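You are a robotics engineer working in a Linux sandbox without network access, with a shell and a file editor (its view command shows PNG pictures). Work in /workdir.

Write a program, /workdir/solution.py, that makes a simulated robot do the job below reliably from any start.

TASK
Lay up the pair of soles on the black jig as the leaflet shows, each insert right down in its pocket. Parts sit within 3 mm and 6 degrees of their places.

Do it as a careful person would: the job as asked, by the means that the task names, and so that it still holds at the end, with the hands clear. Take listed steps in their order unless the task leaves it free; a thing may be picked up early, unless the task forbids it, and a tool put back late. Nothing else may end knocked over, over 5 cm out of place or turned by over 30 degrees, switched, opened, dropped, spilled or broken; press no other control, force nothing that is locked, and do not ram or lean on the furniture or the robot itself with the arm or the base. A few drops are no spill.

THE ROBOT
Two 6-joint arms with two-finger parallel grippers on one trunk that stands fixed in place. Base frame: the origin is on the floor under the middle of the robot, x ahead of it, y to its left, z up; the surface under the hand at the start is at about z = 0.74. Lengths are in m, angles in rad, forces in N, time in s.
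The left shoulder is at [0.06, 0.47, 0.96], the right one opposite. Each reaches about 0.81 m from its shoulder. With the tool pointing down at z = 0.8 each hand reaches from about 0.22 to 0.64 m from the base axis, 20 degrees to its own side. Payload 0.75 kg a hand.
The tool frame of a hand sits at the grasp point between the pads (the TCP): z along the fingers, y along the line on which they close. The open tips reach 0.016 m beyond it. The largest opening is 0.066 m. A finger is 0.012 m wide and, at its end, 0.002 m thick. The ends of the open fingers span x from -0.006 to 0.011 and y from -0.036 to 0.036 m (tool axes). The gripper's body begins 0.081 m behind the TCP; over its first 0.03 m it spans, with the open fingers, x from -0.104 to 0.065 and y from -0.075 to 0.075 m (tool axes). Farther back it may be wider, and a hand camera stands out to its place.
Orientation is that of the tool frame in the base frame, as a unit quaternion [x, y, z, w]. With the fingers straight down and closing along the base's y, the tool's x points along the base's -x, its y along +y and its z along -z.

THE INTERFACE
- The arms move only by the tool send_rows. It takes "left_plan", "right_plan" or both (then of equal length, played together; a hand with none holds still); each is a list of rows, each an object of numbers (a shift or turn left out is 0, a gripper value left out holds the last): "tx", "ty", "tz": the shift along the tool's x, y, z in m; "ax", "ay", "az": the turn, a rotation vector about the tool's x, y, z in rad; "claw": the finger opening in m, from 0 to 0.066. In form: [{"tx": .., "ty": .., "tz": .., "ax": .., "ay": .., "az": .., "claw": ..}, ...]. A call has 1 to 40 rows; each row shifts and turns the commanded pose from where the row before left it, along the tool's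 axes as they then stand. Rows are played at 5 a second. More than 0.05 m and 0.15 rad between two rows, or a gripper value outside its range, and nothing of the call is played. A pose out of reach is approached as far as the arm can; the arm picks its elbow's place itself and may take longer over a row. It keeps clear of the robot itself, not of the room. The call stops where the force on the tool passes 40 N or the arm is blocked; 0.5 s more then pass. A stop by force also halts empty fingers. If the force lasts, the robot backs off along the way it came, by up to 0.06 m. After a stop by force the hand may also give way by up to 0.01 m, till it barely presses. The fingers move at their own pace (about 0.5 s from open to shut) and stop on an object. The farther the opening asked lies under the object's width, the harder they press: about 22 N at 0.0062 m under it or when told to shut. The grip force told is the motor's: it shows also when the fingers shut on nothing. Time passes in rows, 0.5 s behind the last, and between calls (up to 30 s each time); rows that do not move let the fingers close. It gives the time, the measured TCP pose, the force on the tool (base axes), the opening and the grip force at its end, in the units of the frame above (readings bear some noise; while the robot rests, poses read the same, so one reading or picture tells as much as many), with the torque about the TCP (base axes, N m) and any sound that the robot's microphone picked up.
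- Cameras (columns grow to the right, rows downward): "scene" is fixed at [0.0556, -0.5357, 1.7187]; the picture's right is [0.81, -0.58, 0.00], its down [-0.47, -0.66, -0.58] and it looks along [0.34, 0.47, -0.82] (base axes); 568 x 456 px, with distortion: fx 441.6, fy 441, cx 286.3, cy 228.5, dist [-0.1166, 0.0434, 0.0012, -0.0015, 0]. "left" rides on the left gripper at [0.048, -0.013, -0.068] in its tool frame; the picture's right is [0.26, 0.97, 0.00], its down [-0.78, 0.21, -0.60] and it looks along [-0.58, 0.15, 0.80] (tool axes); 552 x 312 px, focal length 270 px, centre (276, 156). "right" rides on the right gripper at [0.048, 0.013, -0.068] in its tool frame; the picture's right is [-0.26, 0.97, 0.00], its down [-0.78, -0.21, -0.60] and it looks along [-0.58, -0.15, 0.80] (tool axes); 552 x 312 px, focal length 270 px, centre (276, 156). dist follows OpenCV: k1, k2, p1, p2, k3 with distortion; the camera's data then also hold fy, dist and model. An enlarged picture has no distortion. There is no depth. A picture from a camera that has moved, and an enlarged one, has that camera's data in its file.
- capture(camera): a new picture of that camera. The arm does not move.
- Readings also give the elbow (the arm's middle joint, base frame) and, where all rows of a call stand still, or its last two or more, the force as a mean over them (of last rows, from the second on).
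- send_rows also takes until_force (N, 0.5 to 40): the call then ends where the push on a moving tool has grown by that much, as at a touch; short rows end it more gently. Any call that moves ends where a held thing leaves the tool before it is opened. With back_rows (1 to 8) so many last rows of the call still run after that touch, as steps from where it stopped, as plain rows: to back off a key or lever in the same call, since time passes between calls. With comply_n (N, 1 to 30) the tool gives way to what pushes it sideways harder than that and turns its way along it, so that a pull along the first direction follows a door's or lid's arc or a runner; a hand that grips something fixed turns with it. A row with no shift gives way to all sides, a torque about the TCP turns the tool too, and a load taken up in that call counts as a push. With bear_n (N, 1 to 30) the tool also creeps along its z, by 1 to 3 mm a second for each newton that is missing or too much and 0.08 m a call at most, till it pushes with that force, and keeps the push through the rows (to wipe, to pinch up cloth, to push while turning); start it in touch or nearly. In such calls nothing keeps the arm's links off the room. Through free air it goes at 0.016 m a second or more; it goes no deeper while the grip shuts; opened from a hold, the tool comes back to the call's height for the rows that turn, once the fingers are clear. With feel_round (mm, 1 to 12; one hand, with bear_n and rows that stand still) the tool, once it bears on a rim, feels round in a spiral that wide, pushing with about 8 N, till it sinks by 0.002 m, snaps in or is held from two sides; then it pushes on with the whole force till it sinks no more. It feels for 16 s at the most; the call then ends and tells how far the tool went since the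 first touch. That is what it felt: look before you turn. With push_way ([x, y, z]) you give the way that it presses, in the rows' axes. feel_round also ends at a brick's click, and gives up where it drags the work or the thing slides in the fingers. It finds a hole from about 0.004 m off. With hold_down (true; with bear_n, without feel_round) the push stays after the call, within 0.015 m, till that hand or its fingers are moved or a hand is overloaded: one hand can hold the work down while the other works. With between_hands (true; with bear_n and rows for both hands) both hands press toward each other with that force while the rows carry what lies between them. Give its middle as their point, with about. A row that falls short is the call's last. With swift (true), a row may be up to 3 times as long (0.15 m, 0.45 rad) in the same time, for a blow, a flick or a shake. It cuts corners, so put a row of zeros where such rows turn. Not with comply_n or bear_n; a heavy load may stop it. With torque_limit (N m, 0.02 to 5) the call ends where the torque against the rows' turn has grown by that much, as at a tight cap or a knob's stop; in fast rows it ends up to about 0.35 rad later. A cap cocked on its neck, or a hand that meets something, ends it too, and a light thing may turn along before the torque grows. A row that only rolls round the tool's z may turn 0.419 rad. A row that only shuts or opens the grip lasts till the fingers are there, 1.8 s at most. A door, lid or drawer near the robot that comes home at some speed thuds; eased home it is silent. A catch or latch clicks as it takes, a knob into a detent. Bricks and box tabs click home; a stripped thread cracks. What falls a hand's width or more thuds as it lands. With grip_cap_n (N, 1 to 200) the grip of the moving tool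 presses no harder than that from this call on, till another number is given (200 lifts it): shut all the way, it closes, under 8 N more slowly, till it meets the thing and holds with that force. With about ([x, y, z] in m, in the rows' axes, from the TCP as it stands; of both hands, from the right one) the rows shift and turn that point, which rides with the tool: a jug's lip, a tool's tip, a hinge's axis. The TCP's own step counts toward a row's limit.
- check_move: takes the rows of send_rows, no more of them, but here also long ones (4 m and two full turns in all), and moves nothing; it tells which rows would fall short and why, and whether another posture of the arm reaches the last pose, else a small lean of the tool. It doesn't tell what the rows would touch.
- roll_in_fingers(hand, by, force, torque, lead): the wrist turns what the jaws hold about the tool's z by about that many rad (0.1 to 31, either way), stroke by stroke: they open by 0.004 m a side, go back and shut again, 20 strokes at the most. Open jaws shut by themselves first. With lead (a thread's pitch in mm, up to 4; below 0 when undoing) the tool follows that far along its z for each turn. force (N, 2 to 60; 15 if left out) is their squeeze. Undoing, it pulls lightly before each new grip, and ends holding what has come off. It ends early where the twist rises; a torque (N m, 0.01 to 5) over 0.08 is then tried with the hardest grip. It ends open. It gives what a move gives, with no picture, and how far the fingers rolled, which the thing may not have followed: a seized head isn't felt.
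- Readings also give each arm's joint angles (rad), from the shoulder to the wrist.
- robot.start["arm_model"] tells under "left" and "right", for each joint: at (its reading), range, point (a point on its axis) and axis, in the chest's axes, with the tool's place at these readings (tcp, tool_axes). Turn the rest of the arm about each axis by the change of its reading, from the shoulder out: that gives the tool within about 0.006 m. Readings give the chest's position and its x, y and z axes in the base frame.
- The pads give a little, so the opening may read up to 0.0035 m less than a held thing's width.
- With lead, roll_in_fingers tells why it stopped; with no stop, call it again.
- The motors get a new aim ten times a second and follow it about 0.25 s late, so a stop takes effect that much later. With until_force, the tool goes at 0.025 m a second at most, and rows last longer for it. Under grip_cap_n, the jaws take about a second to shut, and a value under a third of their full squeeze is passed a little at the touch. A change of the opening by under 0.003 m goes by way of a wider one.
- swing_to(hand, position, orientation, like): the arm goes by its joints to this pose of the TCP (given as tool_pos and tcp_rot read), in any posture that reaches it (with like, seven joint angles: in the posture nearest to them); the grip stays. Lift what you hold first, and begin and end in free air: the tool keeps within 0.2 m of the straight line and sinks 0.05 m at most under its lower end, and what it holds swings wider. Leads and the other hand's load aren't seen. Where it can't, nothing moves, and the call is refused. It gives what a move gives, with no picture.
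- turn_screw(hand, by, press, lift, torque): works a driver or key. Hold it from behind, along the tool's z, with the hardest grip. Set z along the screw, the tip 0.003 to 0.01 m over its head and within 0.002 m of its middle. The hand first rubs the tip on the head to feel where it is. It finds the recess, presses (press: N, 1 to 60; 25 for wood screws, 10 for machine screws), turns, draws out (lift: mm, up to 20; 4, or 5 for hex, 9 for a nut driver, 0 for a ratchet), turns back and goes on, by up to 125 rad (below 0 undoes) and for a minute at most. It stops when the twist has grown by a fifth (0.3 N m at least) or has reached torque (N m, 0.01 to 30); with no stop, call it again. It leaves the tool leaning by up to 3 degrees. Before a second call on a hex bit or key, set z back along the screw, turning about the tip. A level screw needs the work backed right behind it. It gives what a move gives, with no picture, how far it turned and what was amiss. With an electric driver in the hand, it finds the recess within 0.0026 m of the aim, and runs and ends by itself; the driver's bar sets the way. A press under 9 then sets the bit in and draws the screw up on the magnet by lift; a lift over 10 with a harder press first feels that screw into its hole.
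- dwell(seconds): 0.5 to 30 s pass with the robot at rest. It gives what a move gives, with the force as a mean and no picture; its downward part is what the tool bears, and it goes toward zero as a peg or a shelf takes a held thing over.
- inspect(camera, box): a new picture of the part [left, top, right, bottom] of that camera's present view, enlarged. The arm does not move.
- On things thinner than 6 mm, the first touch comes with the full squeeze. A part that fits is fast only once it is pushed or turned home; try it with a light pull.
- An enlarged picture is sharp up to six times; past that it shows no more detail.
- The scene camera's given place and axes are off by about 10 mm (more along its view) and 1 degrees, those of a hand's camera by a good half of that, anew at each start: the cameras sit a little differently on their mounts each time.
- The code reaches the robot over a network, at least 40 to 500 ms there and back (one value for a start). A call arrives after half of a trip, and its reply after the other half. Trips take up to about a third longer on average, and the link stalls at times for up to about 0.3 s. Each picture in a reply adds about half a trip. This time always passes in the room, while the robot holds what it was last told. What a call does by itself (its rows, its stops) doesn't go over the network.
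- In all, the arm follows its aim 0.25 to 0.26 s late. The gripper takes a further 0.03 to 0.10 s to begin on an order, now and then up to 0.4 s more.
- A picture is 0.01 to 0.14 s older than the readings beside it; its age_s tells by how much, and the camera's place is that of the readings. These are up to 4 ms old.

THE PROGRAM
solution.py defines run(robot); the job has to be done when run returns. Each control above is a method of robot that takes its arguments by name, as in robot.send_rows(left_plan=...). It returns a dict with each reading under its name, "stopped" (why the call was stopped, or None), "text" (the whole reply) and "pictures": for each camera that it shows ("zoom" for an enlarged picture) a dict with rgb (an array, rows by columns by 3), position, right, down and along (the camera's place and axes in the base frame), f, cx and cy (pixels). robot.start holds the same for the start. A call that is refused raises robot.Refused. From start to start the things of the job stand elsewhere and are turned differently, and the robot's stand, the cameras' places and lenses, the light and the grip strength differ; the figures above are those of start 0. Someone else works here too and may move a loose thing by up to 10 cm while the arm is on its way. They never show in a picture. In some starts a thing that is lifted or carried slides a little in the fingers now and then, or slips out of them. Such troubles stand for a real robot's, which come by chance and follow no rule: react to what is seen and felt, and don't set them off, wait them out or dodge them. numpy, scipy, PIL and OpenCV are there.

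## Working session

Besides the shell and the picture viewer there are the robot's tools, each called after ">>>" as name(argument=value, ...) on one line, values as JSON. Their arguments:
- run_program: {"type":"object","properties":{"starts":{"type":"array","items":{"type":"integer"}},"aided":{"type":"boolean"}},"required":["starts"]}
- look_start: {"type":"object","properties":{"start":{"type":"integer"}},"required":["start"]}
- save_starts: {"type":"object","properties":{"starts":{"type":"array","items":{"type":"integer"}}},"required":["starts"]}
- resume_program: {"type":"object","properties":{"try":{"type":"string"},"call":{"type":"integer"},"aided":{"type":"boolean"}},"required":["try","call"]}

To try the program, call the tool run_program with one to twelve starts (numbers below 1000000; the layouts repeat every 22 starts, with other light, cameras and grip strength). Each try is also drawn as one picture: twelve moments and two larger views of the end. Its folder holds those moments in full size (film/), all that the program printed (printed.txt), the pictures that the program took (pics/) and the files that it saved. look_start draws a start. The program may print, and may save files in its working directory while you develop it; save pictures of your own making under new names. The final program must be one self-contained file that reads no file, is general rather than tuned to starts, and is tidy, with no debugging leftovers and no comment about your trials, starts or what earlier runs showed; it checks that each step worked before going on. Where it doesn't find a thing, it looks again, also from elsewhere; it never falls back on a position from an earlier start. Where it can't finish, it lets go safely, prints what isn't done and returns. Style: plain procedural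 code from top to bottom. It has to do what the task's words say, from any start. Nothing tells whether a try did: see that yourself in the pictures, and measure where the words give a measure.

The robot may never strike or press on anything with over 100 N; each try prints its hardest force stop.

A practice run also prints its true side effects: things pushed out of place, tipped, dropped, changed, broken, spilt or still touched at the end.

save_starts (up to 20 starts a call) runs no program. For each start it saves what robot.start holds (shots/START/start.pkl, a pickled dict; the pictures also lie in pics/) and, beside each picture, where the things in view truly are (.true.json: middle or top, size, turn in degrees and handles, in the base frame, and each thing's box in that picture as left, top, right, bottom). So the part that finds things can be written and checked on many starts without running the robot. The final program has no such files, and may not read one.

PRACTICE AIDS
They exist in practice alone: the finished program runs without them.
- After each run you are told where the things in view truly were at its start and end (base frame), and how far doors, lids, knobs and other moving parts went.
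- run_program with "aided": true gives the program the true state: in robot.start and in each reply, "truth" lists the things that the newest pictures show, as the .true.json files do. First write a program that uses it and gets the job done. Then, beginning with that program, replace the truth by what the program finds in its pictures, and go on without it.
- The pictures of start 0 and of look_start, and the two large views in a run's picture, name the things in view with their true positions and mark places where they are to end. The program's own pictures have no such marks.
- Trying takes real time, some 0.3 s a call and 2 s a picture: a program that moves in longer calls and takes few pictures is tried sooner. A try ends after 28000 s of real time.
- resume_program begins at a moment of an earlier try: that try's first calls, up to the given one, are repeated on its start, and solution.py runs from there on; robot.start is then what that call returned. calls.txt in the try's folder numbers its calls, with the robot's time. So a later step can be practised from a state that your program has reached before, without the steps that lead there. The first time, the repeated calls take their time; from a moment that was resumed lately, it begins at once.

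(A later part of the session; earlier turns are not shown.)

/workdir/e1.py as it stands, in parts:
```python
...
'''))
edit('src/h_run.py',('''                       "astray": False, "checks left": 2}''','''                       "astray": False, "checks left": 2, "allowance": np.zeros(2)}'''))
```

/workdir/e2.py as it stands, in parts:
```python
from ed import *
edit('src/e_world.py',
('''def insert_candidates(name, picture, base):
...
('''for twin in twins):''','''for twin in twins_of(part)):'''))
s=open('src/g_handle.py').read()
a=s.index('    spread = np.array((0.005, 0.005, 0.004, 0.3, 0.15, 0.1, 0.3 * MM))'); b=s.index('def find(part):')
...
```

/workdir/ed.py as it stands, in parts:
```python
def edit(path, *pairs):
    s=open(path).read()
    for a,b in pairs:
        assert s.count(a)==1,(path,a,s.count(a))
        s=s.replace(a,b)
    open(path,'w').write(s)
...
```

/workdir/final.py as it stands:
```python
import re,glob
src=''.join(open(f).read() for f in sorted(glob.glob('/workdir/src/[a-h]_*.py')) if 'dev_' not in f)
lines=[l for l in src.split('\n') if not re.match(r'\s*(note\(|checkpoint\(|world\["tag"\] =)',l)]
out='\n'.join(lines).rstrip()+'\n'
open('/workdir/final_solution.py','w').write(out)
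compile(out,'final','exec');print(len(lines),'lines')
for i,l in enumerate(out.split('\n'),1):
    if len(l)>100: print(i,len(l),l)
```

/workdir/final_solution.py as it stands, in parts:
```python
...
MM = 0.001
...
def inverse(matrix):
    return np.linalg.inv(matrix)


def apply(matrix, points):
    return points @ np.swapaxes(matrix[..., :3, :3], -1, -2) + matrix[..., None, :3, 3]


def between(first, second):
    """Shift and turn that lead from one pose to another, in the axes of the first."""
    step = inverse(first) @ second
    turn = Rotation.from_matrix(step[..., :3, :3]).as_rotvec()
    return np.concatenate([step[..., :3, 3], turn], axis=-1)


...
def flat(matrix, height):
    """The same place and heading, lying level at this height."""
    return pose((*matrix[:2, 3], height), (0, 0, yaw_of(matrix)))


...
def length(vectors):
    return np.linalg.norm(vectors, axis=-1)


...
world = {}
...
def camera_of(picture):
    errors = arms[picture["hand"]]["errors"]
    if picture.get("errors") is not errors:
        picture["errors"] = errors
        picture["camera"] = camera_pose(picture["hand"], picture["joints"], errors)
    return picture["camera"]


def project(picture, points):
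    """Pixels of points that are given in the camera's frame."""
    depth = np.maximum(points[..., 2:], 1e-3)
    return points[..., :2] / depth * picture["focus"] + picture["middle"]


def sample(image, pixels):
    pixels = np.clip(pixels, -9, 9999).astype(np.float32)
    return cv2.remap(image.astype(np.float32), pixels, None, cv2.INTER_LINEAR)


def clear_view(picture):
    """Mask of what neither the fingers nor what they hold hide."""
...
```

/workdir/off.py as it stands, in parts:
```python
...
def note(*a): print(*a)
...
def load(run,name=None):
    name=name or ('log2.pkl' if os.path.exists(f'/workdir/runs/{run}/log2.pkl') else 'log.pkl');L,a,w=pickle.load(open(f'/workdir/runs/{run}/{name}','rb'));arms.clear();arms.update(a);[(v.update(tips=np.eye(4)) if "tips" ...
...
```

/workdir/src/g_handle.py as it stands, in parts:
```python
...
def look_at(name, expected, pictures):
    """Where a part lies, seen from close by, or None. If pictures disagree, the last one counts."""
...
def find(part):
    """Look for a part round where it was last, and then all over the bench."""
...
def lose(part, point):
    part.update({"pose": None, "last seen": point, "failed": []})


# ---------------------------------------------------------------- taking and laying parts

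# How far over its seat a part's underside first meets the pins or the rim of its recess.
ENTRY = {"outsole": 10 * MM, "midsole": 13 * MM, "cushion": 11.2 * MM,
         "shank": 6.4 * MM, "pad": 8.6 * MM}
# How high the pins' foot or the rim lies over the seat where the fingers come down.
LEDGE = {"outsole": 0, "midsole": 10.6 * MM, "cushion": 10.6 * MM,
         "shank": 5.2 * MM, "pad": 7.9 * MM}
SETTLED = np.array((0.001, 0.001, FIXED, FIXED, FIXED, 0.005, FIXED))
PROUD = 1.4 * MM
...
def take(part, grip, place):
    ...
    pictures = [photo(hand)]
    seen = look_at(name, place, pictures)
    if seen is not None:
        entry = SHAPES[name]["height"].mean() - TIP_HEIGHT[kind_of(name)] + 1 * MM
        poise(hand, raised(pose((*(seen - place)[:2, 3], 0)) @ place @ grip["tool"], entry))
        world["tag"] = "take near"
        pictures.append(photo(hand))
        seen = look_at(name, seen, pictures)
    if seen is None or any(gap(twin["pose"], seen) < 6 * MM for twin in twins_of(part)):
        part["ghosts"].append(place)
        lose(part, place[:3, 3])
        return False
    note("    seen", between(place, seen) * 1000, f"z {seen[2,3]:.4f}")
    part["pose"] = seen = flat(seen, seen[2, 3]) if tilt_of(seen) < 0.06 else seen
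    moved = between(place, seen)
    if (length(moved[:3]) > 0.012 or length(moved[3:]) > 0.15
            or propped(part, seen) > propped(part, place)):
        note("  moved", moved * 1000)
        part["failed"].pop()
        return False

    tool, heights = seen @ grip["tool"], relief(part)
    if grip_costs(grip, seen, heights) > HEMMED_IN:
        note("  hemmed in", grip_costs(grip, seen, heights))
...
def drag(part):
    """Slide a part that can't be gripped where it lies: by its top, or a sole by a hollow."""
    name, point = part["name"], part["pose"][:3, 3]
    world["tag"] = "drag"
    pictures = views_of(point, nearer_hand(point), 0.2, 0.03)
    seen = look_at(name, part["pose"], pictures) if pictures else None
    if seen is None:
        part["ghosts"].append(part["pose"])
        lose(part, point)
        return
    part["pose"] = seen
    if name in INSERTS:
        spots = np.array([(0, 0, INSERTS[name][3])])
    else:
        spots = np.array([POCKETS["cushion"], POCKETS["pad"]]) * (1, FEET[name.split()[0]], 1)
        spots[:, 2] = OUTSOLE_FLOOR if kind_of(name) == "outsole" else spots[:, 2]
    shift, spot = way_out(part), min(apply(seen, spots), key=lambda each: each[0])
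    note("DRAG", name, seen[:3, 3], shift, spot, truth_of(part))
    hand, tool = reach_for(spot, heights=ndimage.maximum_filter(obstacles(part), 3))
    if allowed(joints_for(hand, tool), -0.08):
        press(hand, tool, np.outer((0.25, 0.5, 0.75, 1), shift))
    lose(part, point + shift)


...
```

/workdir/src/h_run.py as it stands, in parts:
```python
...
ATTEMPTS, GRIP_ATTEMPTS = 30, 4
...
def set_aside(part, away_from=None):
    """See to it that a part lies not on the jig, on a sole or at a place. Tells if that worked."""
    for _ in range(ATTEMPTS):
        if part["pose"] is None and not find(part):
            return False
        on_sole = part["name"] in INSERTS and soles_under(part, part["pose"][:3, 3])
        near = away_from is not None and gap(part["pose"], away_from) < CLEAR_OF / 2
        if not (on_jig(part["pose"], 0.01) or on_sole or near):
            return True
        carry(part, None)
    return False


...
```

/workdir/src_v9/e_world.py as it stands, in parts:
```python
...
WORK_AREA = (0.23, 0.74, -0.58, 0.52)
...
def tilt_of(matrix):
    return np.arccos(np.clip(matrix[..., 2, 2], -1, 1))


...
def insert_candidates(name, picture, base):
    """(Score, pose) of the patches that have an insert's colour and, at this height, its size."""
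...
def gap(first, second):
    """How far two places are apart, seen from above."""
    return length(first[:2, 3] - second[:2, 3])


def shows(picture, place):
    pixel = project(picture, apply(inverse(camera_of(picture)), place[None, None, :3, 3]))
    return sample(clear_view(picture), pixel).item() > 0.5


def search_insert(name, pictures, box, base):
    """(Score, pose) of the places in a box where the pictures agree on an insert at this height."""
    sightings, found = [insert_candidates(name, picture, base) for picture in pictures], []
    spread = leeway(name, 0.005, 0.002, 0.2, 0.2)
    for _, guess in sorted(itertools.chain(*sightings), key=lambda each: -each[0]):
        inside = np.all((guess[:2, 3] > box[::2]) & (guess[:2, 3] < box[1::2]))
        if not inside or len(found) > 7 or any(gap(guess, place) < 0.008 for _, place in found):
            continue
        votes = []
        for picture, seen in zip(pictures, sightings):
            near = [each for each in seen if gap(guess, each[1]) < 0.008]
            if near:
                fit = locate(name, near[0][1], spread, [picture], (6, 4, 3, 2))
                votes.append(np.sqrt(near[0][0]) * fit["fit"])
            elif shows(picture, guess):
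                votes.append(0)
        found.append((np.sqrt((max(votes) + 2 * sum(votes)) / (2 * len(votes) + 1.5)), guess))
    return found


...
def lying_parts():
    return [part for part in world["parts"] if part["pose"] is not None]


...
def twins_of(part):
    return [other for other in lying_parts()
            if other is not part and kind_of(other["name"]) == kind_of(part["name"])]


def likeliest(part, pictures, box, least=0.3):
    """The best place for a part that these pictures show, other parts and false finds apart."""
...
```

```bash
cd /workdir && for s in 11 13 35; do echo == $s; grep -E "CALL|CHECKPOINT|DROPPED|NOT HELD|blocked|hemmed|moved|not allowed|gauge|plan|DRAG|UNCOVER|likeliest" runs/038_start$s/notes.txt | cut -c1-170 | tail -n +11 | head -120; done | head -150
```

```text
== 11
258.9 likeliest shank [0.25] [False]
316.1 likeliest shank [0.15] [False]
316.1 CHECKPOINT 130 ready
316.1 plan shank right cost 4.7 take 0.0 hold 0 0.00 lean 0.42 False [ 0.49 -0.22  0.74] 2.88
370.0 CHECKPOINT 151 right outsole
370.0 plan right outsole left cost 6.1 take 0.0 hold -32 3.10 lean 0.42 False [0.35 0.16 0.74] 1.57
426.2 plan right outsole right cost 0.3 take 0.2 hold -32 -0.04 lean 0.52 True [ 0.5371 -0.1164  0.752 ] -0.01
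459.5 CALL 190 send_rows stopped in row 6 (right hand): the held thing left the tool; the commanded pose is now the measured one time_s: 459.5 left_tool_pos: [0.3329, 0.3
459.5   NOT HELD 0.0
463.5 plan right outsole right cost 1.3 take 1.0 hold -32 -0.04 lean 0.61 True [ 0.5371 -0.1164  0.752 ] -0.01
542.1 CHECKPOINT 235 left outsole
542.1 plan left outsole left cost inf take inf hold -32 0.04 lean 0.15 True [0.5387 0.0029 0.752 ] -0.01
562.3 DRAG left outsole [0.6028 0.1303 0.7387] [-0.0212  0.0212  0.    ] [0.5551 0.1151 0.7427] {'centre': [0.596, 0.137, 0.749], 'yaw': -163.0, 'tilt': 0, 'foot_top_z': 
606.0 likeliest left outsole [0.64, 0.3, 0.11, 0.11] [array([0.5927, 0.1389, 0.7393])]
606.0 plan left outsole left cost 5.6 take 0.1 hold -32 3.18 lean 0.70 False [0.53 0.19 0.74] 1.05
665.1 plan left outsole left cost 0.3 take 0.0 hold -32 0.04 lean 0.61 True [0.5387 0.0029 0.752 ] -0.01
804.6 plan left outsole left cost 0.3 take 0.0 hold -32 0.04 lean 0.61 True [0.5365 0.0054 0.752 ] -0.0
873.9 CHECKPOINT 415 right midsole
873.9 plan right midsole right cost 5.4 take 0.0 hold -32 -0.04 lean 0.15 False [ 0.59 -0.44  0.74] 0.79
918.5 plan right midsole right cost 0.0 take 0.0 hold -32 -0.04 lean 0.42 True [ 0.5367 -0.1162  0.7559] -0.0
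994.5 CHECKPOINT 479 left midsole
994.5 plan left midsole right cost 6.0 take 0.0 hold -32 3.18 lean 0.30 False [ 0.53 -0.29  0.74] -0.26
1033.8 plan left midsole right cost 0.7 take 0.0 hold -32 0.04 lean 0.70 True [0.5364 0.0042 0.7559] 0.0
1066.2 CALL 516 send_rows stopped in row 6 (right hand): the held thing left the tool; the commanded pose is now the measured one time_s: 1066.2 left_tool_pos: [0.332, 0.
1066.2   NOT HELD 0.0
1069.7 plan left midsole right cost 2.0 take 1.1 hold -32 0.04 lean 0.61 True [0.5364 0.0042 0.7559] 0.0
1155.3 CHECKPOINT 573 right cushion
1155.3 plan cushion left cost 1.1 take 0.0 hold 0 0.00 lean 0.70 True [ 0.4567 -0.1177  0.7669] -0.79
1267.2 CHECKPOINT 637 left cushion
1267.2 plan cushion left cost 0.0 take 0.0 hold 0 0.00 lean 0.42 True [0.4569 0.0058 0.7669] 0.0
1333.6 CHECKPOINT 675 right shank
1333.6 plan shank right cost 0.0 take 0.0 hold 0 0.00 lean 0.42 True [ 0.5184 -0.1227  0.7694] 0.0
1407.5 CHECKPOINT 713 left shank
1461.7 likeliest shank [0.25, 0.24, 0.15, 0.12] [False]
1518.7 likeliest shank [0.24, 0.21, 0.15] [array([ 0.526, -0.093,  0.74 ])]
1518.7 plan shank right cost 19.8 take 18.0 hold 0 0.00 lean 0.70 True [0.5175 0.0122 0.7694] 0.0
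1562.1 likeliest shank [0.3] [False]
1616.2 likeliest shank [0.25, 0.19, 0.13, 0.11] [False]
1672.3 likeliest shank [0.24, 0.22, 0.19, 0.18] [array([ 0.5256, -0.1549,  0.74  ])]
1672.3 plan shank right cost 19.8 take 18.0 hold 0 0.00 lean 0.70 True [0.5175 0.0122 0.7694] 0.0
1712.0 likeliest shank [0.3] [False]
1765.5 likeliest shank [0.25, 0.19, 0.13, 0.07] [False]
1822.3 likeliest shank [0.2, 0.16, 0.15, 0.12] [array([ 0.5234, -0.1057,  0.752 ])]
1822.3 plan shank right cost 19.8 take 18.0 hold 0 0.00 lean 0.70 True [0.5175 0.0122 0.7694] 0.0
1865.3 likeliest shank [0.3] [False]
1919.6 likeliest shank [0.25, 0.23, 0.16, 0.13] [False]
1976.2 likeliest shank [0.18, 0.15, 0.15, 0.13] [array([ 0.5261, -0.0931,  0.74  ])]
1976.2 plan shank right cost 19.8 take 18.0 hold 0 0.00 lean 0.70 True [0.5175 0.0122 0.7694] 0.0
2016.8 likeliest shank [0.3] [False]
2070.6 likeliest shank [0.25, 0.19, 0.14, 0.07] [False]
2126.0 likeliest shank [0.15, 0.12, 0.1] [False]
2126.0 UNCOVER pad [ 0.358  -0.2121  0.74  ]
2126.0 plan pad right cost 4.8 take 0.0 hold 0 0.00 lean 0.42 False [ 0.45 -0.24  0.74] 3.14
2194.2 likeliest shank [0.86, 0.54, 0.3, 0.19] [array([ 0.3327, -0.2083,  0.74  ])]
2194.2 plan shank right cost 1.8 take 0.0 hold 0 0.00 lean 0.70 True [0.5175 0.0122 0.7694] 0.0
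2272.6 CHECKPOINT 1117 right pad
2272.6 plan pad right cost 0.0 take 0.0 hold 0 0.00 lean 0.42 True [ 0.5874 -0.1176  0.7634] -0.0
2362.1 CHECKPOINT 1166 left pad
2362.1 plan pad right cost 12.3 take 0.0 hold 0 0.00 lean 0.42 False [ 0.45 -0.24  0.74] -2.36
2422.0 plan pad right cost 6.8 take 0.0 hold 0 0.49 lean 0.70 True [0.5873 0.0045 0.7634] 0.0
== 13
262.9 likeliest pad [0.25] [False]
320.5 likeliest pad [0.15, 0.13] [False]
320.5 CHECKPOINT 129 ready
320.5 CHECKPOINT 129 right outsole
320.5 plan right outsole left cost 7.4 take 0.9 hold -32 3.10 lean 0.70 False [0.503  0.0122 0.752 ] 1.57
387.4 plan right outsole right cost 0.0 take 0.0 hold -32 -0.04 lean 0.52 True [ 0.5321 -0.1178  0.752 ] -0.02
470.5 CHECKPOINT 196 left outsole
470.5 plan left outsole left cost 0.2 take 0.0 hold -32 0.04 lean 0.52 True [0.5336 0.002  0.752 ] -0.01
563.6 CHECKPOINT 251 right midsole
563.6 plan right midsole right cost 0.3 take 0.0 hold -32 -0.04 lean 0.10 True [ 0.5315 -0.1182  0.7559] -0.02
632.7 CHECKPOINT 288 left midsole
632.7 plan left midsole right cost 6.1 take 0.0 hold -32 3.18 lean 0.30 False [ 0.56 -0.29  0.74] -0.52
672.2 plan left midsole right cost 0.7 take 0.0 hold -32 0.04 lean 0.70 True [0.5339 0.0022 0.7559] -0.01
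759.0 CHECKPOINT 358 right cushion
759.0 plan cushion left cost 0.9 take 0.0 hold 0 0.00 lean 0.70 True [ 0.4517 -0.1199  0.7669] -0.8
844.3 CHECKPOINT 403 left cushion
844.3 plan cushion left cost 0.0 take 0.0 hold 0 0.00 lean 0.42 True [0.4544 0.0076 0.7669] -0.03
899.4 CHECKPOINT 434 right shank
899.4 plan shank right cost 0.0 take 0.0 hold 0 0.00 lean 0.52 True [ 0.5141 -0.1264  0.7694] -0.01
911.1   moved [   1.3133   -3.6264    4.7863    5.387  -198.1247  -34.8234]
923.3   gauge [np.float32(0.0072076744), np.float32(0.012620448)] 2.053954837800714 0.6770833333333334 [  -1.   -1.    6. -164. -249.  -36.] {'centre': [0.358, -0.379, 0.
923.3 plan shank right cost 0.1 take 0.1 hold 0 0.00 lean 0.30 True [ 0.5141 -0.1264  0.7694] -0.01
983.2 CHECKPOINT 475 left shank
983.2 plan shank left cost 15.4 take 15.1 hold 0 0.00 lean 0.61 True [0.5164 0.0116 0.7694] -0.03
1001.3   hemmed in 16.496283472985375
1001.3 plan shank left cost 17.5 take 16.6 hold -7 0.00 lean 0.52 True [0.5164 0.0116 0.7694] -0.03
1015.2   hemmed in 17.480376947780428
1015.2 plan shank left cost 18.5 take 17.4 hold 7 0.00 lean 0.61 True [0.5164 0.0116 0.7694] -0.03
1028.5   hemmed in 17.02688851388723
1028.5 plan shank left cost 18.6 take 17.9 hold 0 0.00 lean 0.70 True [0.5164 0.0116 0.7694] -0.03
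1042.1   hemmed in 15.200387526809465
1042.1 plan shank left cost 16.9 take 15.4 hold -15 0.00 lean 0.52 True [0.5164 0.0116 0.7694] -0.03
1062.3 DRAG shank [0.438  0.0813 0.738 ] [0.0212 0.0212 0.    ] [0.438  0.0813 0.744 ] {'centre': [0.435, 0.087, 0.743], 'yaw': 178.0, 'tilt': 0, 'foot_top_z': [0.74, 0.7
1108.2 likeliest shank [0.89, 0.59, 0.3, 0.22] [array([0.462 , 0.1037, 0.74  ])]
1108.2 plan shank left cost 0.3 take 0.0 hold 0 0.00 lean 0.61 True [0.5164 0.0116 0.7694] -0.03
1178.7 CHECKPOINT 552 right pad
1178.7 plan pad right cost 0.0 take 0.0 hold 0 0.00 lean 0.42 True [ 0.5824 -0.1199  0.7634] -0.01
1295.5 CHECKPOINT 617 left pad
1351.7 likeliest pad [0.96, 0.62, 0.25, 0.22] [array([ 0.3516, -0.4076,  0.74  ])]
1351.7 plan pad right cost 7.0 take 0.0 hold 0 0.49 lean 0.70 True [0.5849 0.0024 0.7634] -0.03
== 35
258.0 likeliest pad [0.25] [False]
315.0 likeliest pad [0.15, 0.09] [False]
315.0 CHECKPOINT 129 ready
315.0 CHECKPOINT 129 right outsole
315.0 plan right outsole left cost 8.1 take 0.8 hold -32 3.10 lean 0.70 False [0.5052 0.0127 0.752 ] 1.57
379.6 plan right outsole right cost 0.0 take 0.0 hold -32 -0.04 lean 0.52 True [ 0.5344 -0.1173  0.752 ] -0.01
468.4 CHECKPOINT 201 left outsole
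468.4 plan left outsole left cost 0.2 take 0.0 hold -32 0.04 lean 0.52 True [0.5363 0.0026 0.752 ] -0.01
558.9 CHECKPOINT 256 right midsole
558.9 plan right midsole right cost 0.3 take 0.1 hold -32 -0.04 lean 0.10 True [ 0.5326 -0.1169  0.7559] -0.01
625.2 CHECKPOINT 293 left midsole
625.2 plan left midsole right cost 6.0 take 0.0 hold -32 3.18 lean 0.42 False [ 0.56 -0.29  0.74] -0.79
674.6 plan left midsole right cost 0.8 take 0.0 hold -32 0.04 lean 0.61 True [0.5344 0.0037 0.7559] -0.01
780.1 CHECKPOINT 383 right cushion
780.1 plan cushion left cost 0.8 take 0.0 hold 0 0.00 lean 0.70 True [ 0.4543 -0.1172  0.7669] -0.8
856.8 CHECKPOINT 427 left cushion
856.8 plan cushion left cost 0.0 take 0.0 hold 0 0.00 lean 0.42 True [0.4548 0.0061 0.7669] -0.0
909.5 CHECKPOINT 458 right shank
909.5 plan shank right cost 0.7 take 0.0 hold -7 0.00 lean 0.52 True [ 0.5147 -0.1243  0.7694] -0.02
920.7   moved [   1.5158   -2.1394    6.7508    4.5017 -216.2568  -23.1286]
932.6   gauge [np.float32(0.007972735), np.float32(0.012314308)] 1.8568358854659008 0.78125 [   0.   -0.    8. -145. -247.  -25.] {'centre': [0.358, -0.379, 0.751], 'yaw'
932.6 plan shank right cost 0.0 take 0.0 hold 0 0.00 lean 0.42 True [ 0.5147 -0.1243  0.7694] -0.02
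998.8 CHECKPOINT 504 left shank
998.8 plan shank left cost 15.4 take 15.1 hold 0 0.00 lean 0.61 True [0.5161 0.011  0.7694] -0.0
1016.9   hemmed in 18.0
1016.9 plan shank left cost 19.0 take 18.0 hold -7 0.00 lean 0.52 True [0.5161 0.011  0.7694] -0.0
1030.0   hemmed in 18.0
1030.0 plan shank left cost 19.1 take 18.0 hold 7 0.00 lean 0.61 True [0.5161 0.011  0.7694] -0.0
1044.4   hemmed in 18.0
1044.4 plan shank left cost 19.6 take 18.0 hold -15 0.00 lean 0.52 True [0.5161 0.011  0.7694] -0.0
1057.0   hemmed in 17.26987852898215
1057.0 plan shank left cost 18.7 take 18.1 hold 0 0.00 lean 0.70 True [0.5161 0.011  0.7694] -0.0
1077.3 DRAG shank [0.4396 0.0822 0.7381] [0.0212 0.0212 0.    ] [0.4396 0.0822 0.7441] {'centre': [0.435, 0.087, 0.743], 'yaw': 178.0, 'tilt': 0, 'foot_top_z': [0.74, 0.7
1123.0 likeliest shank [0.9, 0.56, 0.3, 0.17] [array([0.4622, 0.1053, 0.74  ])]
1123.0 plan shank left cost 0.3 take 0.0 hold 0 0.00 lean 0.61 True [0.5161 0.011  0.7694] -0.0
1200.5 CHECKPOINT 587 right pad
1200.5 plan pad right cost 0.0 take 0.0 hold 0 0.00 lean 0.42 True [ 0.5841 -0.1179  0.7634] -0.01
1276.4 CHECKPOINT 626 left pad
1330.6 likeliest pad [0.75, 0.51, 0.25, 0.18] [array([ 0.3574, -0.4043,  0.74  ])]
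1330.6 plan pad right cost 13.1 take 0.0 hold 0 2.09 lean 0.42 False [ 0.45 -0.24  0.74] 0.79
1373.4   NOT HELD 0.0348
1376.8 plan pad right cost 12.8 take 0.6 hold 0 1.05 lean 0.70 True [0.5846 0.0041 0.7634] -0.0
1393.8   moved [ -4.4835   7.1911  -0.8628   0.       0.     509.839 ]
1393.8 plan pad right cost 6.5 take 0.0 hold 0 0.49 lean 0.70 True [0.5846 0.0041 0.7634] -0.0
```

```bash
cd /workdir && python - <<'EOF'
from ed import *
edit('src/e_world.py',
('''def shows(picture, place):
    pixel = project(picture, apply(inverse(camera_of(picture)), place[None, None, :3, 3]))
    return sample(clear_view(picture), pixel).item() > 0.5
''','''def pixel_of(picture, place):
    return project(picture, (inverse(camera_of(picture)) @ place)[:3, 3])


def shows(picture, place):
    return sample(clear_view(picture), pixel_of(picture, place)[None, None]).item() > 0.5


def unclaimed(name, picture, base):
    """The candidates for an insert that don't show one whose place is known already."""
    known = [pixel_of(picture, part["pose"]) for part in lying_parts() if part["name"] == name]
    return [(score, place) for score, place in insert_candidates(name, picture, base)
            if all(length(pixel_of(picture, place) - pixel) > 8 for pixel in known)]
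'''),
('''    sightings, found = [insert_candidates(name, picture, base) for picture in pictures], []
''','''    sightings, found = [unclaimed(name, picture, base) for picture in pictures], []
'''))
edit('src/g_handle.py',
('''    part.update({"pose": None, "last seen": point, "failed": []})
''','''    part.update({"pose": None, "last seen": point, "failed": []})


def confirm(part, seen):
    """Note where a part was seen from close by; it is lost if that was nowhere or its twin."""
    if seen is None or any(gap(twin["pose"], seen) < 6 * MM for twin in twins_of(part)):
        part["ghosts"].append(part["pose"])
        lose(part, part["pose"][:3, 3])
        return False
    part["pose"] = flat(seen, seen[2, 3]) if tilt_of(seen) < 0.06 else seen
    return True
'''),
('''    if seen is None or any(gap(twin["pose"], seen) < 6 * MM for twin in twins_of(part)):
        part["ghosts"].append(place)
        lose(part, place[:3, 3])
        return False
    note("    seen", between(place, seen) * 1000, f"z {seen[2,3]:.4f}")
    part["pose"] = seen = flat(seen, seen[2, 3]) if tilt_of(seen) < 0.06 else seen
    moved = between(place, seen)
''','''    if not confirm(part, seen):
        return False
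    note("    seen", between(place, seen) * 1000, f"z {seen[2,3]:.4f}")
    seen = part["pose"]
    moved = between(place, seen)
'''),
('''    seen = look_at(name, part["pose"], pictures) if pictures else None
    if seen is None:
        part["ghosts"].append(part["pose"])
        lose(part, point)
        return
    part["pose"] = seen
''','''    if not confirm(part, look_at(name, part["pose"], pictures) if pictures else None):
        return
'''),
('''min(apply(seen, spots), key=lambda each: each[0])
    note("DRAG", name, seen[:3, 3], shift''','''min(apply(part["pose"], spots), key=lambda each: each[0])
    note("DRAG", name, part["pose"][:3, 3], shift'''))
edit('src/h_run.py',
('''    """See to it that a part lies not on the jig, on a sole or at a place. Tells if that worked."""
    for _ in range(ATTEMPTS):
        if part["pose"] is None and not find(part):
            return False
''','''    """Take a part off the jig, off a sole or away from a place. Tells whether it is gone."""
    for _ in range(ATTEMPTS):
        if part["pose"] is None and not find(part):
            return True
'''))
EOF
cat > t63.py <<'EOF'
from off import *
import off
for run in ('038_start33','036_start11','036_start13','032_start45','032_start50'):
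    L=load(run)
    n0=[p for p in L if p['tag'] in('survey','jig')]
    ov=[p for p in n0 if p['tag']=='survey']; cl=[p for p in n0 if p['tag']=='jig']
    for p in world['parts']: p['pose']=None; p['ghosts']=[]
    print(run)
    for part in world['parts']:
        part['pose']=likeliest(part,ov+cl*(part['name']=='shank'),WORK_AREA)
EOF
python t63.py 2>&1 | grep -v sole; python - <<'EOF'
import json,glob
for d in sorted(glob.glob('/workdir/shots/*'),key=lambda s:int(s.split('/')[-1])):
    f=glob.glob(d+'/pics/*scene*.true.json')
    if not f: continue
    T=json.load(open(f[0])); T=T if isinstance(T,list) else T.get('things',T)
    print(d.split('/')[-1],[(t['centre'],t.get('tilt')) for t in T if t['name']=='arch shank'])
EOF
```

```text
038_start33
likeliest cushion [0.79, 0.75, 0.44, 0.33] [array([0.416 , 0.1373, 0.74  ])]
likeliest shank [0.88, 0.54, 0.44, 0.36] [array([ 0.4621, -0.1071,  0.752 ])]
likeliest pad [0.95, 0.93, 0.55, 0.49] [array([ 0.3575, -0.2102,  0.74  ])]
likeliest cushion [0.75, 0.44, 0.33, 0.3] [array([0.3947, 0.301 , 0.74  ])]
likeliest shank [0.3, 0.17, 0.11, 0.1] [False]
likeliest pad [0.93, 0.49, 0.47, 0.3] [array([ 0.369 , -0.3877,  0.74  ])]
036_start11
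likeliest cushion [0.86, 0.8, 0.45, 0.41] [array([0.3938, 0.3007, 0.74  ])]
likeliest shank [0.9, 0.53, 0.42, 0.3] [array([ 0.4612, -0.1072,  0.752 ])]
likeliest pad [0.95, 0.94, 0.52, 0.5] [array([ 0.3692, -0.3863,  0.74  ])]
likeliest cushion [0.8, 0.34, 0.3, 0.29] [array([0.4154, 0.1384, 0.74  ])]
likeliest shank [0.3] [False]
likeliest pad [0.94, 0.47, 0.47, 0.32] [array([ 0.3578, -0.2102,  0.74  ])]
036_start13
likeliest cushion [0.89, 0.84, 0.48, 0.44] [array([0.3501, 0.1818, 0.74  ])]
likeliest shank [0.84, 0.55, 0.48, 0.4] [array([0.437 , 0.0834, 0.74  ])]
likeliest pad [0.95, 0.44, 0.39, 0.38] [array([ 0.4142, -0.2415,  0.74  ])]
likeliest cushion [0.84, 0.44, 0.4, 0.3] [array([0.3921, 0.3606, 0.74  ])]
likeliest shank [0.55, 0.4, 0.3, 0.26] [array([ 0.3557, -0.3802,  0.74  ])]
likeliest pad [0.3] [False]
032_start45
likeliest cushion [0.8, 0.79, 0.38, 0.34] [array([0.3719, 0.2054, 0.74  ])]
likeliest shank [0.88, 0.88, 0.43, 0.43] [array([ 0.3137, -0.1906,  0.74  ])]
likeliest pad [0.79, 0.71, 0.44, 0.39] [array([ 0.3192, -0.2638,  0.74  ])]
likeliest cushion [0.79, 0.38, 0.34, 0.3] [array([0.2947, 0.1865, 0.74  ])]
likeliest shank [0.88, 0.43, 0.43, 0.33] [array([ 0.4531, -0.0882,  0.752 ])]
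likeliest pad [0.71, 0.44, 0.3, 0.18] [array([ 0.3488, -0.4301,  0.74  ])]
032_start50
likeliest cushion [0.81, 0.72, 0.32, 0.31] [array([0.3176, 0.159 , 0.74  ])]
likeliest shank [0.88, 0.86, 0.52, 0.5] [array([0.2847, 0.0746, 0.74  ])]
likeliest pad [0.92, 0.78, 0.56, 0.51] [array([ 0.5018, -0.3801,  0.74  ])]
likeliest cushion [0.72, 0.31, 0.3, 0.3] [array([0.312, 0.234, 0.74 ])]
likeliest shank [0.86, 0.52, 0.4, 0.3] [array([0.4215, 0.0006, 0.752 ])]
likeliest pad [0.78, 0.56, 0.3, 0.17] [array([ 0.3101, -0.3462,  0.74  ])]
0 [([0.49, -0.068, 0.755], 0), ([0.272, 0.129, 0.743], 0)]
1 [([0.454, -0.094, 0.755], 0), ([0.312, -0.195, 0.743], 0)]
2 [([0.344, -0.246, 0.743], 0), ([0.568, 0.07, 0.755], 0)]
3 [([0.547, -0.057, 0.755], 0), ([0.344, -0.252, 0.749], 21)]
4 [([0.486, -0.093, 0.755], 0), ([0.4, -0.226, 0.743], 0)]
5 [([0.262, -0.024, 0.743], 0), ([0.468, -0.126, 0.755], 0)]
6 [([0.285, 0.07, 0.743], 0), ([0.421, -0.005, 0.755], 0)]
7 [([0.624, 0.025, 0.755], 0), ([0.423, -0.326, 0.743], 0)]
8 [([0.315, 0.133, 0.743], 0), ([0.541, 0.006, 0.755], 0)]
9 [([0.485, -0.05, 0.755], 0), ([0.332, -0.097, 0.752], 24)]
10 [([0.454, 0.042, 0.755], 0), ([0.332, -0.101, 0.754], 3)]
```

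```bash
cd /workdir && cp -r src src_v10 && python final.py && cp final_solution.py solution.py && python -m pyflakes solution.py 2>&1 | head
```

```text
1930 lines
python3.13: No module named pyflakes
```

>>> run_program(starts=[17,18,19,20,21,55])

```text
start 17: the program ran to its end; ended at 1058 s after 538 calls; force stops 0; side effects: none; picture: runs/039_start17/film.png
truly, at the start (base frame, m): left-foot outsole middle [0.482, 0.158, 0.749], turned 2.0 degrees; left-foot midsole middle [0.453, -0.265, 0.752], turned -178.0 degrees; heel cushion middle [0.271, 0.175, 0.746], turned 80.0 degrees; arch shank middle [0.286, -0.328, 0.743], turned 65.0 degrees; forefoot pad middle [0.265, -0.225, 0.744], turned 34.0 degrees; right-foot outsole middle [0.356, 0.332, 0.749], turned -130.0 degrees; right-foot midsole middle [0.613, -0.417, 0.752], turned 38.0 degrees; heel cushion middle [0.286, 0.12, 0.746], turned 3.0 degrees; arch shank middle [0.322, 0.05, 0.749], turned -17.0 degrees; forefoot pad middle [0.382, -0.355, 0.744], turned 135.0 degrees; shank rest middle [0.298, -0.11, 0.745], turned -90.0 degrees; shank rest middle [0.298, 0.01, 0.745], turned -90.0 degrees
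truly, at the end (base frame, m): left-foot outsole middle [0.48, 0.01, 0.761], turned -1.0 degrees; left-foot midsole middle [0.48, 0.011, 0.768], turned 0.0 degrees; heel cushion middle [0.4, 0.013, 0.773], turned -27.0 degrees; arch shank middle [0.464, -0.118, 0.773], turned 180.0 degrees; forefoot pad middle [0.53, 0.01, 0.768], turned 0.0 degrees; right-foot outsole middle [0.481, -0.111, 0.761], turned 0.0 degrees; right-foot midsole middle [0.482, -0.111, 0.768], turned 0.0 degrees; heel cushion middle [0.402, -0.113, 0.773], turned -96.0 degrees; arch shank middle [0.462, 0.017, 0.773], turned 180.0 degrees; shank rest middle [0.298, -0.11, 0.745], turned -90.0 degrees; shank rest middle [0.298, 0.01, 0.745], turned -90.0 degrees

start 18: the program ran to its end; ended at 988 s after 472 calls; force stops 0; side effects: none; picture: runs/039_start18/film.png
truly, at the start (base frame, m): left-foot outsole middle [0.439, 0.152, 0.749], turned -5.0 degrees; left-foot midsole middle [0.412, -0.26, 0.752], turned -179.0 degrees; heel cushion middle [0.273, 0.121, 0.746], turned 10.0 degrees; arch shank middle [0.254, -0.039, 0.743], turned 17.0 degrees; forefoot pad middle [0.242, -0.278, 0.744], turned -24.0 degrees; right-foot outsole middle [0.435, 0.3, 0.749], turned -6.0 degrees; right-foot midsole middle [0.572, -0.432, 0.752], turned 116.0 degrees; heel cushion middle [0.273, 0.281, 0.746], turned 121.0 degrees; arch shank middle [0.271, 0.207, 0.743], turned 137.0 degrees; forefoot pad middle [0.414, -0.432, 0.744], turned -56.0 degrees; shank rest middle [0.248, 0.01, 0.745], turned -90.0 degrees; shank rest middle [0.248, -0.11, 0.745], turned -90.0 degrees; leaflet middle [0.703, -0.058, 0.873], turned -90.0 degrees
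truly, at the end (base frame, m): left-foot outsole middle [0.431, 0.011, 0.761], turned 0.0 degrees; left-foot midsole middle [0.43, 0.012, 0.768], turned 0.0 degrees; heel cushion middle [0.352, -0.111, 0.773], turned -96.0 degrees; arch shank middle [0.413, -0.117, 0.773], turned 180.0 degrees; forefoot pad middle [0.48, 0.011, 0.768], turned -180.0 degrees; right-foot outsole middle [0.431, -0.11, 0.761], turned 0.0 degrees; right-foot midsole middle [0.431, -0.11, 0.768], turned 0.0 degrees; heel cushion middle [0.35, 0.013, 0.773], turned 28.0 degrees; arch shank middle [0.412, 0.019, 0.773], turned 0.0 degrees; forefoot pad middle [0.482, -0.11, 0.768], turned 180.0 degrees; shank rest middle [0.248, -0.11, 0.745], turned -90.0 degrees

start 19: the program ran to its end; ended at 1311 s after 648 calls; force stops 0; side effects: none; picture: runs/039_start19/film.png
truly, at the start (base frame, m): left-foot outsole middle [0.51, 0.156, 0.749], turned -2.0 degrees; left-foot midsole middle [0.518, -0.271, 0.752], turned -154.0 degrees; heel cushion middle [0.364, 0.272, 0.746], turned 87.0 degrees; arch shank middle [0.446, -0.038, 0.755], turned 68.0 degrees; forefoot pad middle [0.293, -0.258, 0.744], turned 126.0 degrees; right-foot outsole middle [0.528, 0.268, 0.749], turned -5.0 degrees; right-foot midsole middle [0.608, -0.443, 0.752], turned -13.0 degrees; heel cushion middle [0.505, 0.37, 0.746], turned 41.0 degrees; arch shank middle [0.439, -0.111, 0.755], turned 8.0 degrees; forefoot pad middle [0.4, -0.413, 0.744], turned 145.0 degrees; shank rest middle [0.298, 0.01, 0.745], turned -90.0 degrees; shank rest middle [0.298, -0.11, 0.745], turned -90.0 degrees
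truly, at the end (base frame, m): left-foot outsole middle [0.482, 0.01, 0.761], turned 0.0 degrees; left-foot midsole middle [0.482, 0.01, 0.768], turned 0.0 degrees; heel cushion middle [0.403, -0.111, 0.773], turned -122.0 degrees; arch shank middle [0.464, 0.017, 0.773], turned 0.0 degrees; forefoot pad middle [0.532, 0.01, 0.768], turned -1.0 degrees; right-foot outsole middle [0.482, -0.11, 0.761], turned 0.0 degrees; right-foot midsole middle [0.483, -0.11, 0.768], turned 0.0 degrees; heel cushion middle [0.402, 0.011, 0.773], turned -118.0 degrees; arch shank middle [0.465, -0.117, 0.773], turned 0.0 degrees; forefoot pad middle [0.533, -0.11, 0.768], turned 0.0 degrees; shank rest middle [0.298, -0.11, 0.745], turned -90.0 degrees; shank rest middle [0.298, 0.01, 0.745], turned -90.0 degrees

start 20: the program ran to its end; ended at 1219 s after 629 calls; force stops 0; side effects: none; picture: runs/039_start20/film.png
truly, at the start (base frame, m): left-foot outsole middle [0.642, 0.178, 0.749], turned 174.0 degrees; left-foot midsole middle [0.625, -0.307, 0.752], turned -173.0 degrees; heel cushion middle [0.327, 0.096, 0.746], turned -107.0 degrees; arch shank middle [0.349, -0.254, 0.743], turned -169.0 degrees; forefoot pad middle [0.316, -0.178, 0.744], turned -12.0 degrees; right-foot outsole middle [0.49, 0.305, 0.749], turned 177.0 degrees; right-foot midsole middle [0.61, -0.467, 0.752], turned 169.0 degrees; heel cushion middle [0.449, 0.172, 0.746], turned -50.0 degrees; arch shank middle [0.441, -0.342, 0.743], turned -154.0 degrees; forefoot pad middle [0.364, -0.334, 0.744], turned 138.0 degrees; shank rest middle [0.348, -0.11, 0.745], turned -90.0 degrees; shank rest middle [0.348, 0.01, 0.745], turned -90.0 degrees
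truly, at the end (base frame, m): left-foot outsole middle [0.531, 0.011, 0.761], turned 0.0 degrees; left-foot midsole middle [0.531, 0.012, 0.768], turned 0.0 degrees; heel cushion middle [0.451, -0.112, 0.773], turned -165.0 degrees; arch shank middle [0.513, 0.019, 0.773], turned 0.0 degrees; forefoot pad middle [0.581, 0.013, 0.768], turned -180.0 degrees; right-foot outsole middle [0.531, -0.11, 0.761], turned 0.0 degrees; right-foot midsole middle [0.531, -0.11, 0.768], turned 0.0 degrees; heel cushion middle [0.451, 0.013, 0.773], turned -88.0 degrees; arch shank middle [0.513, -0.118, 0.773], turned 1.0 degrees; forefoot pad middle [0.581, -0.11, 0.768], turned 0.0 degrees; shank rest middle [0.348, -0.11, 0.745], turned -90.0 degrees; shank rest middle [0.348, 0.01, 0.745], turned -90.0 degrees

start 21: the program ran to its end; ended at 1384 s after 659 calls; force stops 0; side effects: none; picture: runs/039_start21/film.png
truly, at the start (base frame, m): left-foot outsole middle [0.555, 0.174, 0.749], turned 4.0 degrees; left-foot midsole middle [0.539, -0.283, 0.752], turned 166.0 degrees; heel cushion middle [0.388, 0.206, 0.746], turned -160.0 degrees; arch shank middle [0.537, -0.194, 0.743], turned 6.0 degrees; forefoot pad middle [0.352, -0.283, 0.744], turned 154.0 degrees; right-foot outsole middle [0.513, 0.347, 0.749], turned 22.0 degrees; right-foot midsole middle [0.458, -0.481, 0.752], turned -130.0 degrees; heel cushion middle [0.386, 0.14, 0.746], turned 140.0 degrees; arch shank middle [0.343, -0.172, 0.754], turned 47.0 degrees; forefoot pad middle [0.316, -0.374, 0.744], turned 88.0 degrees; shank rest middle [0.298, 0.01, 0.745], turned -90.0 degrees; shank rest middle [0.298, -0.11, 0.745], turned -90.0 degrees
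truly, at the end (base frame, m): left-foot outsole middle [0.482, 0.011, 0.761], turned 0.0 degrees; left-foot midsole middle [0.481, 0.011, 0.768], turned 0.0 degrees; heel cushion middle [0.402, 0.013, 0.773], turned 88.0 degrees; arch shank middle [0.463, 0.018, 0.773], turned 0.0 degrees; forefoot pad middle [0.532, 0.011, 0.768], turned 179.0 degrees; right-foot outsole middle [0.482, -0.11, 0.761], turned 0.0 degrees; right-foot midsole middle [0.482, -0.11, 0.768], turned 0.0 degrees; heel cushion middle [0.402, -0.111, 0.773], turned -8.0 degrees; arch shank middle [0.464, -0.117, 0.773], turned 180.0 degrees; shank rest middle [0.298, -0.11, 0.745], turned -90.0 degrees; shank rest middle [0.298, 0.01, 0.745], turned -90.0 degrees

start 55: the program ran to its end; ended at 2801 s after 1276 calls; force stops 0; side effects: none; picture: runs/039_start55/film.png
truly, at the start (base frame, m): left-foot outsole middle [0.596, 0.137, 0.749], turned -163.0 degrees; left-foot midsole middle [0.553, -0.288, 0.752], turned -177.0 degrees; heel cushion middle [0.408, 0.141, 0.746], turned -82.0 degrees; arch shank middle [0.329, -0.205, 0.743], turned -84.0 degrees; forefoot pad middle [0.352, -0.207, 0.748], turned -44.0 degrees; right-foot outsole middle [0.54, 0.342, 0.749], turned -27.0 degrees; right-foot midsole middle [0.59, -0.436, 0.752], turned -173.0 degrees; heel cushion middle [0.386, 0.303, 0.746], turned 80.0 degrees; arch shank middle [0.456, -0.103, 0.755], turned -100.0 degrees; forefoot pad middle [0.366, -0.384, 0.744], turned 86.0 degrees; shank rest middle [0.348, 0.01, 0.745], turned -90.0 degrees; shank rest middle [0.348, -0.11, 0.745], turned -90.0 degrees
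truly, at the end (base frame, m): left-foot outsole middle [0.532, 0.011, 0.761], turned 0.0 degrees; left-foot midsole middle [0.532, 0.012, 0.768], turned 0.0 degrees; heel cushion middle [0.452, -0.111, 0.773], turned -154.0 degrees; arch shank middle [0.513, 0.019, 0.773], turned 180.0 degrees; forefoot pad middle [0.582, 0.011, 0.768], turned 0.0 degrees; right-foot outsole middle [0.531, -0.11, 0.761], turned 0.0 degrees; right-foot midsole middle [0.531, -0.11, 0.768], turned 0.0 degrees; arch shank middle [0.513, -0.116, 0.773], turned 180.0 degrees; forefoot pad middle [0.582, -0.11, 0.768], turned 0.0 degrees; shank rest middle [0.348, -0.11, 0.745], turned -90.0 degrees; shank rest middle [0.35, 0.01, 0.745], turned -91.0 degrees
```

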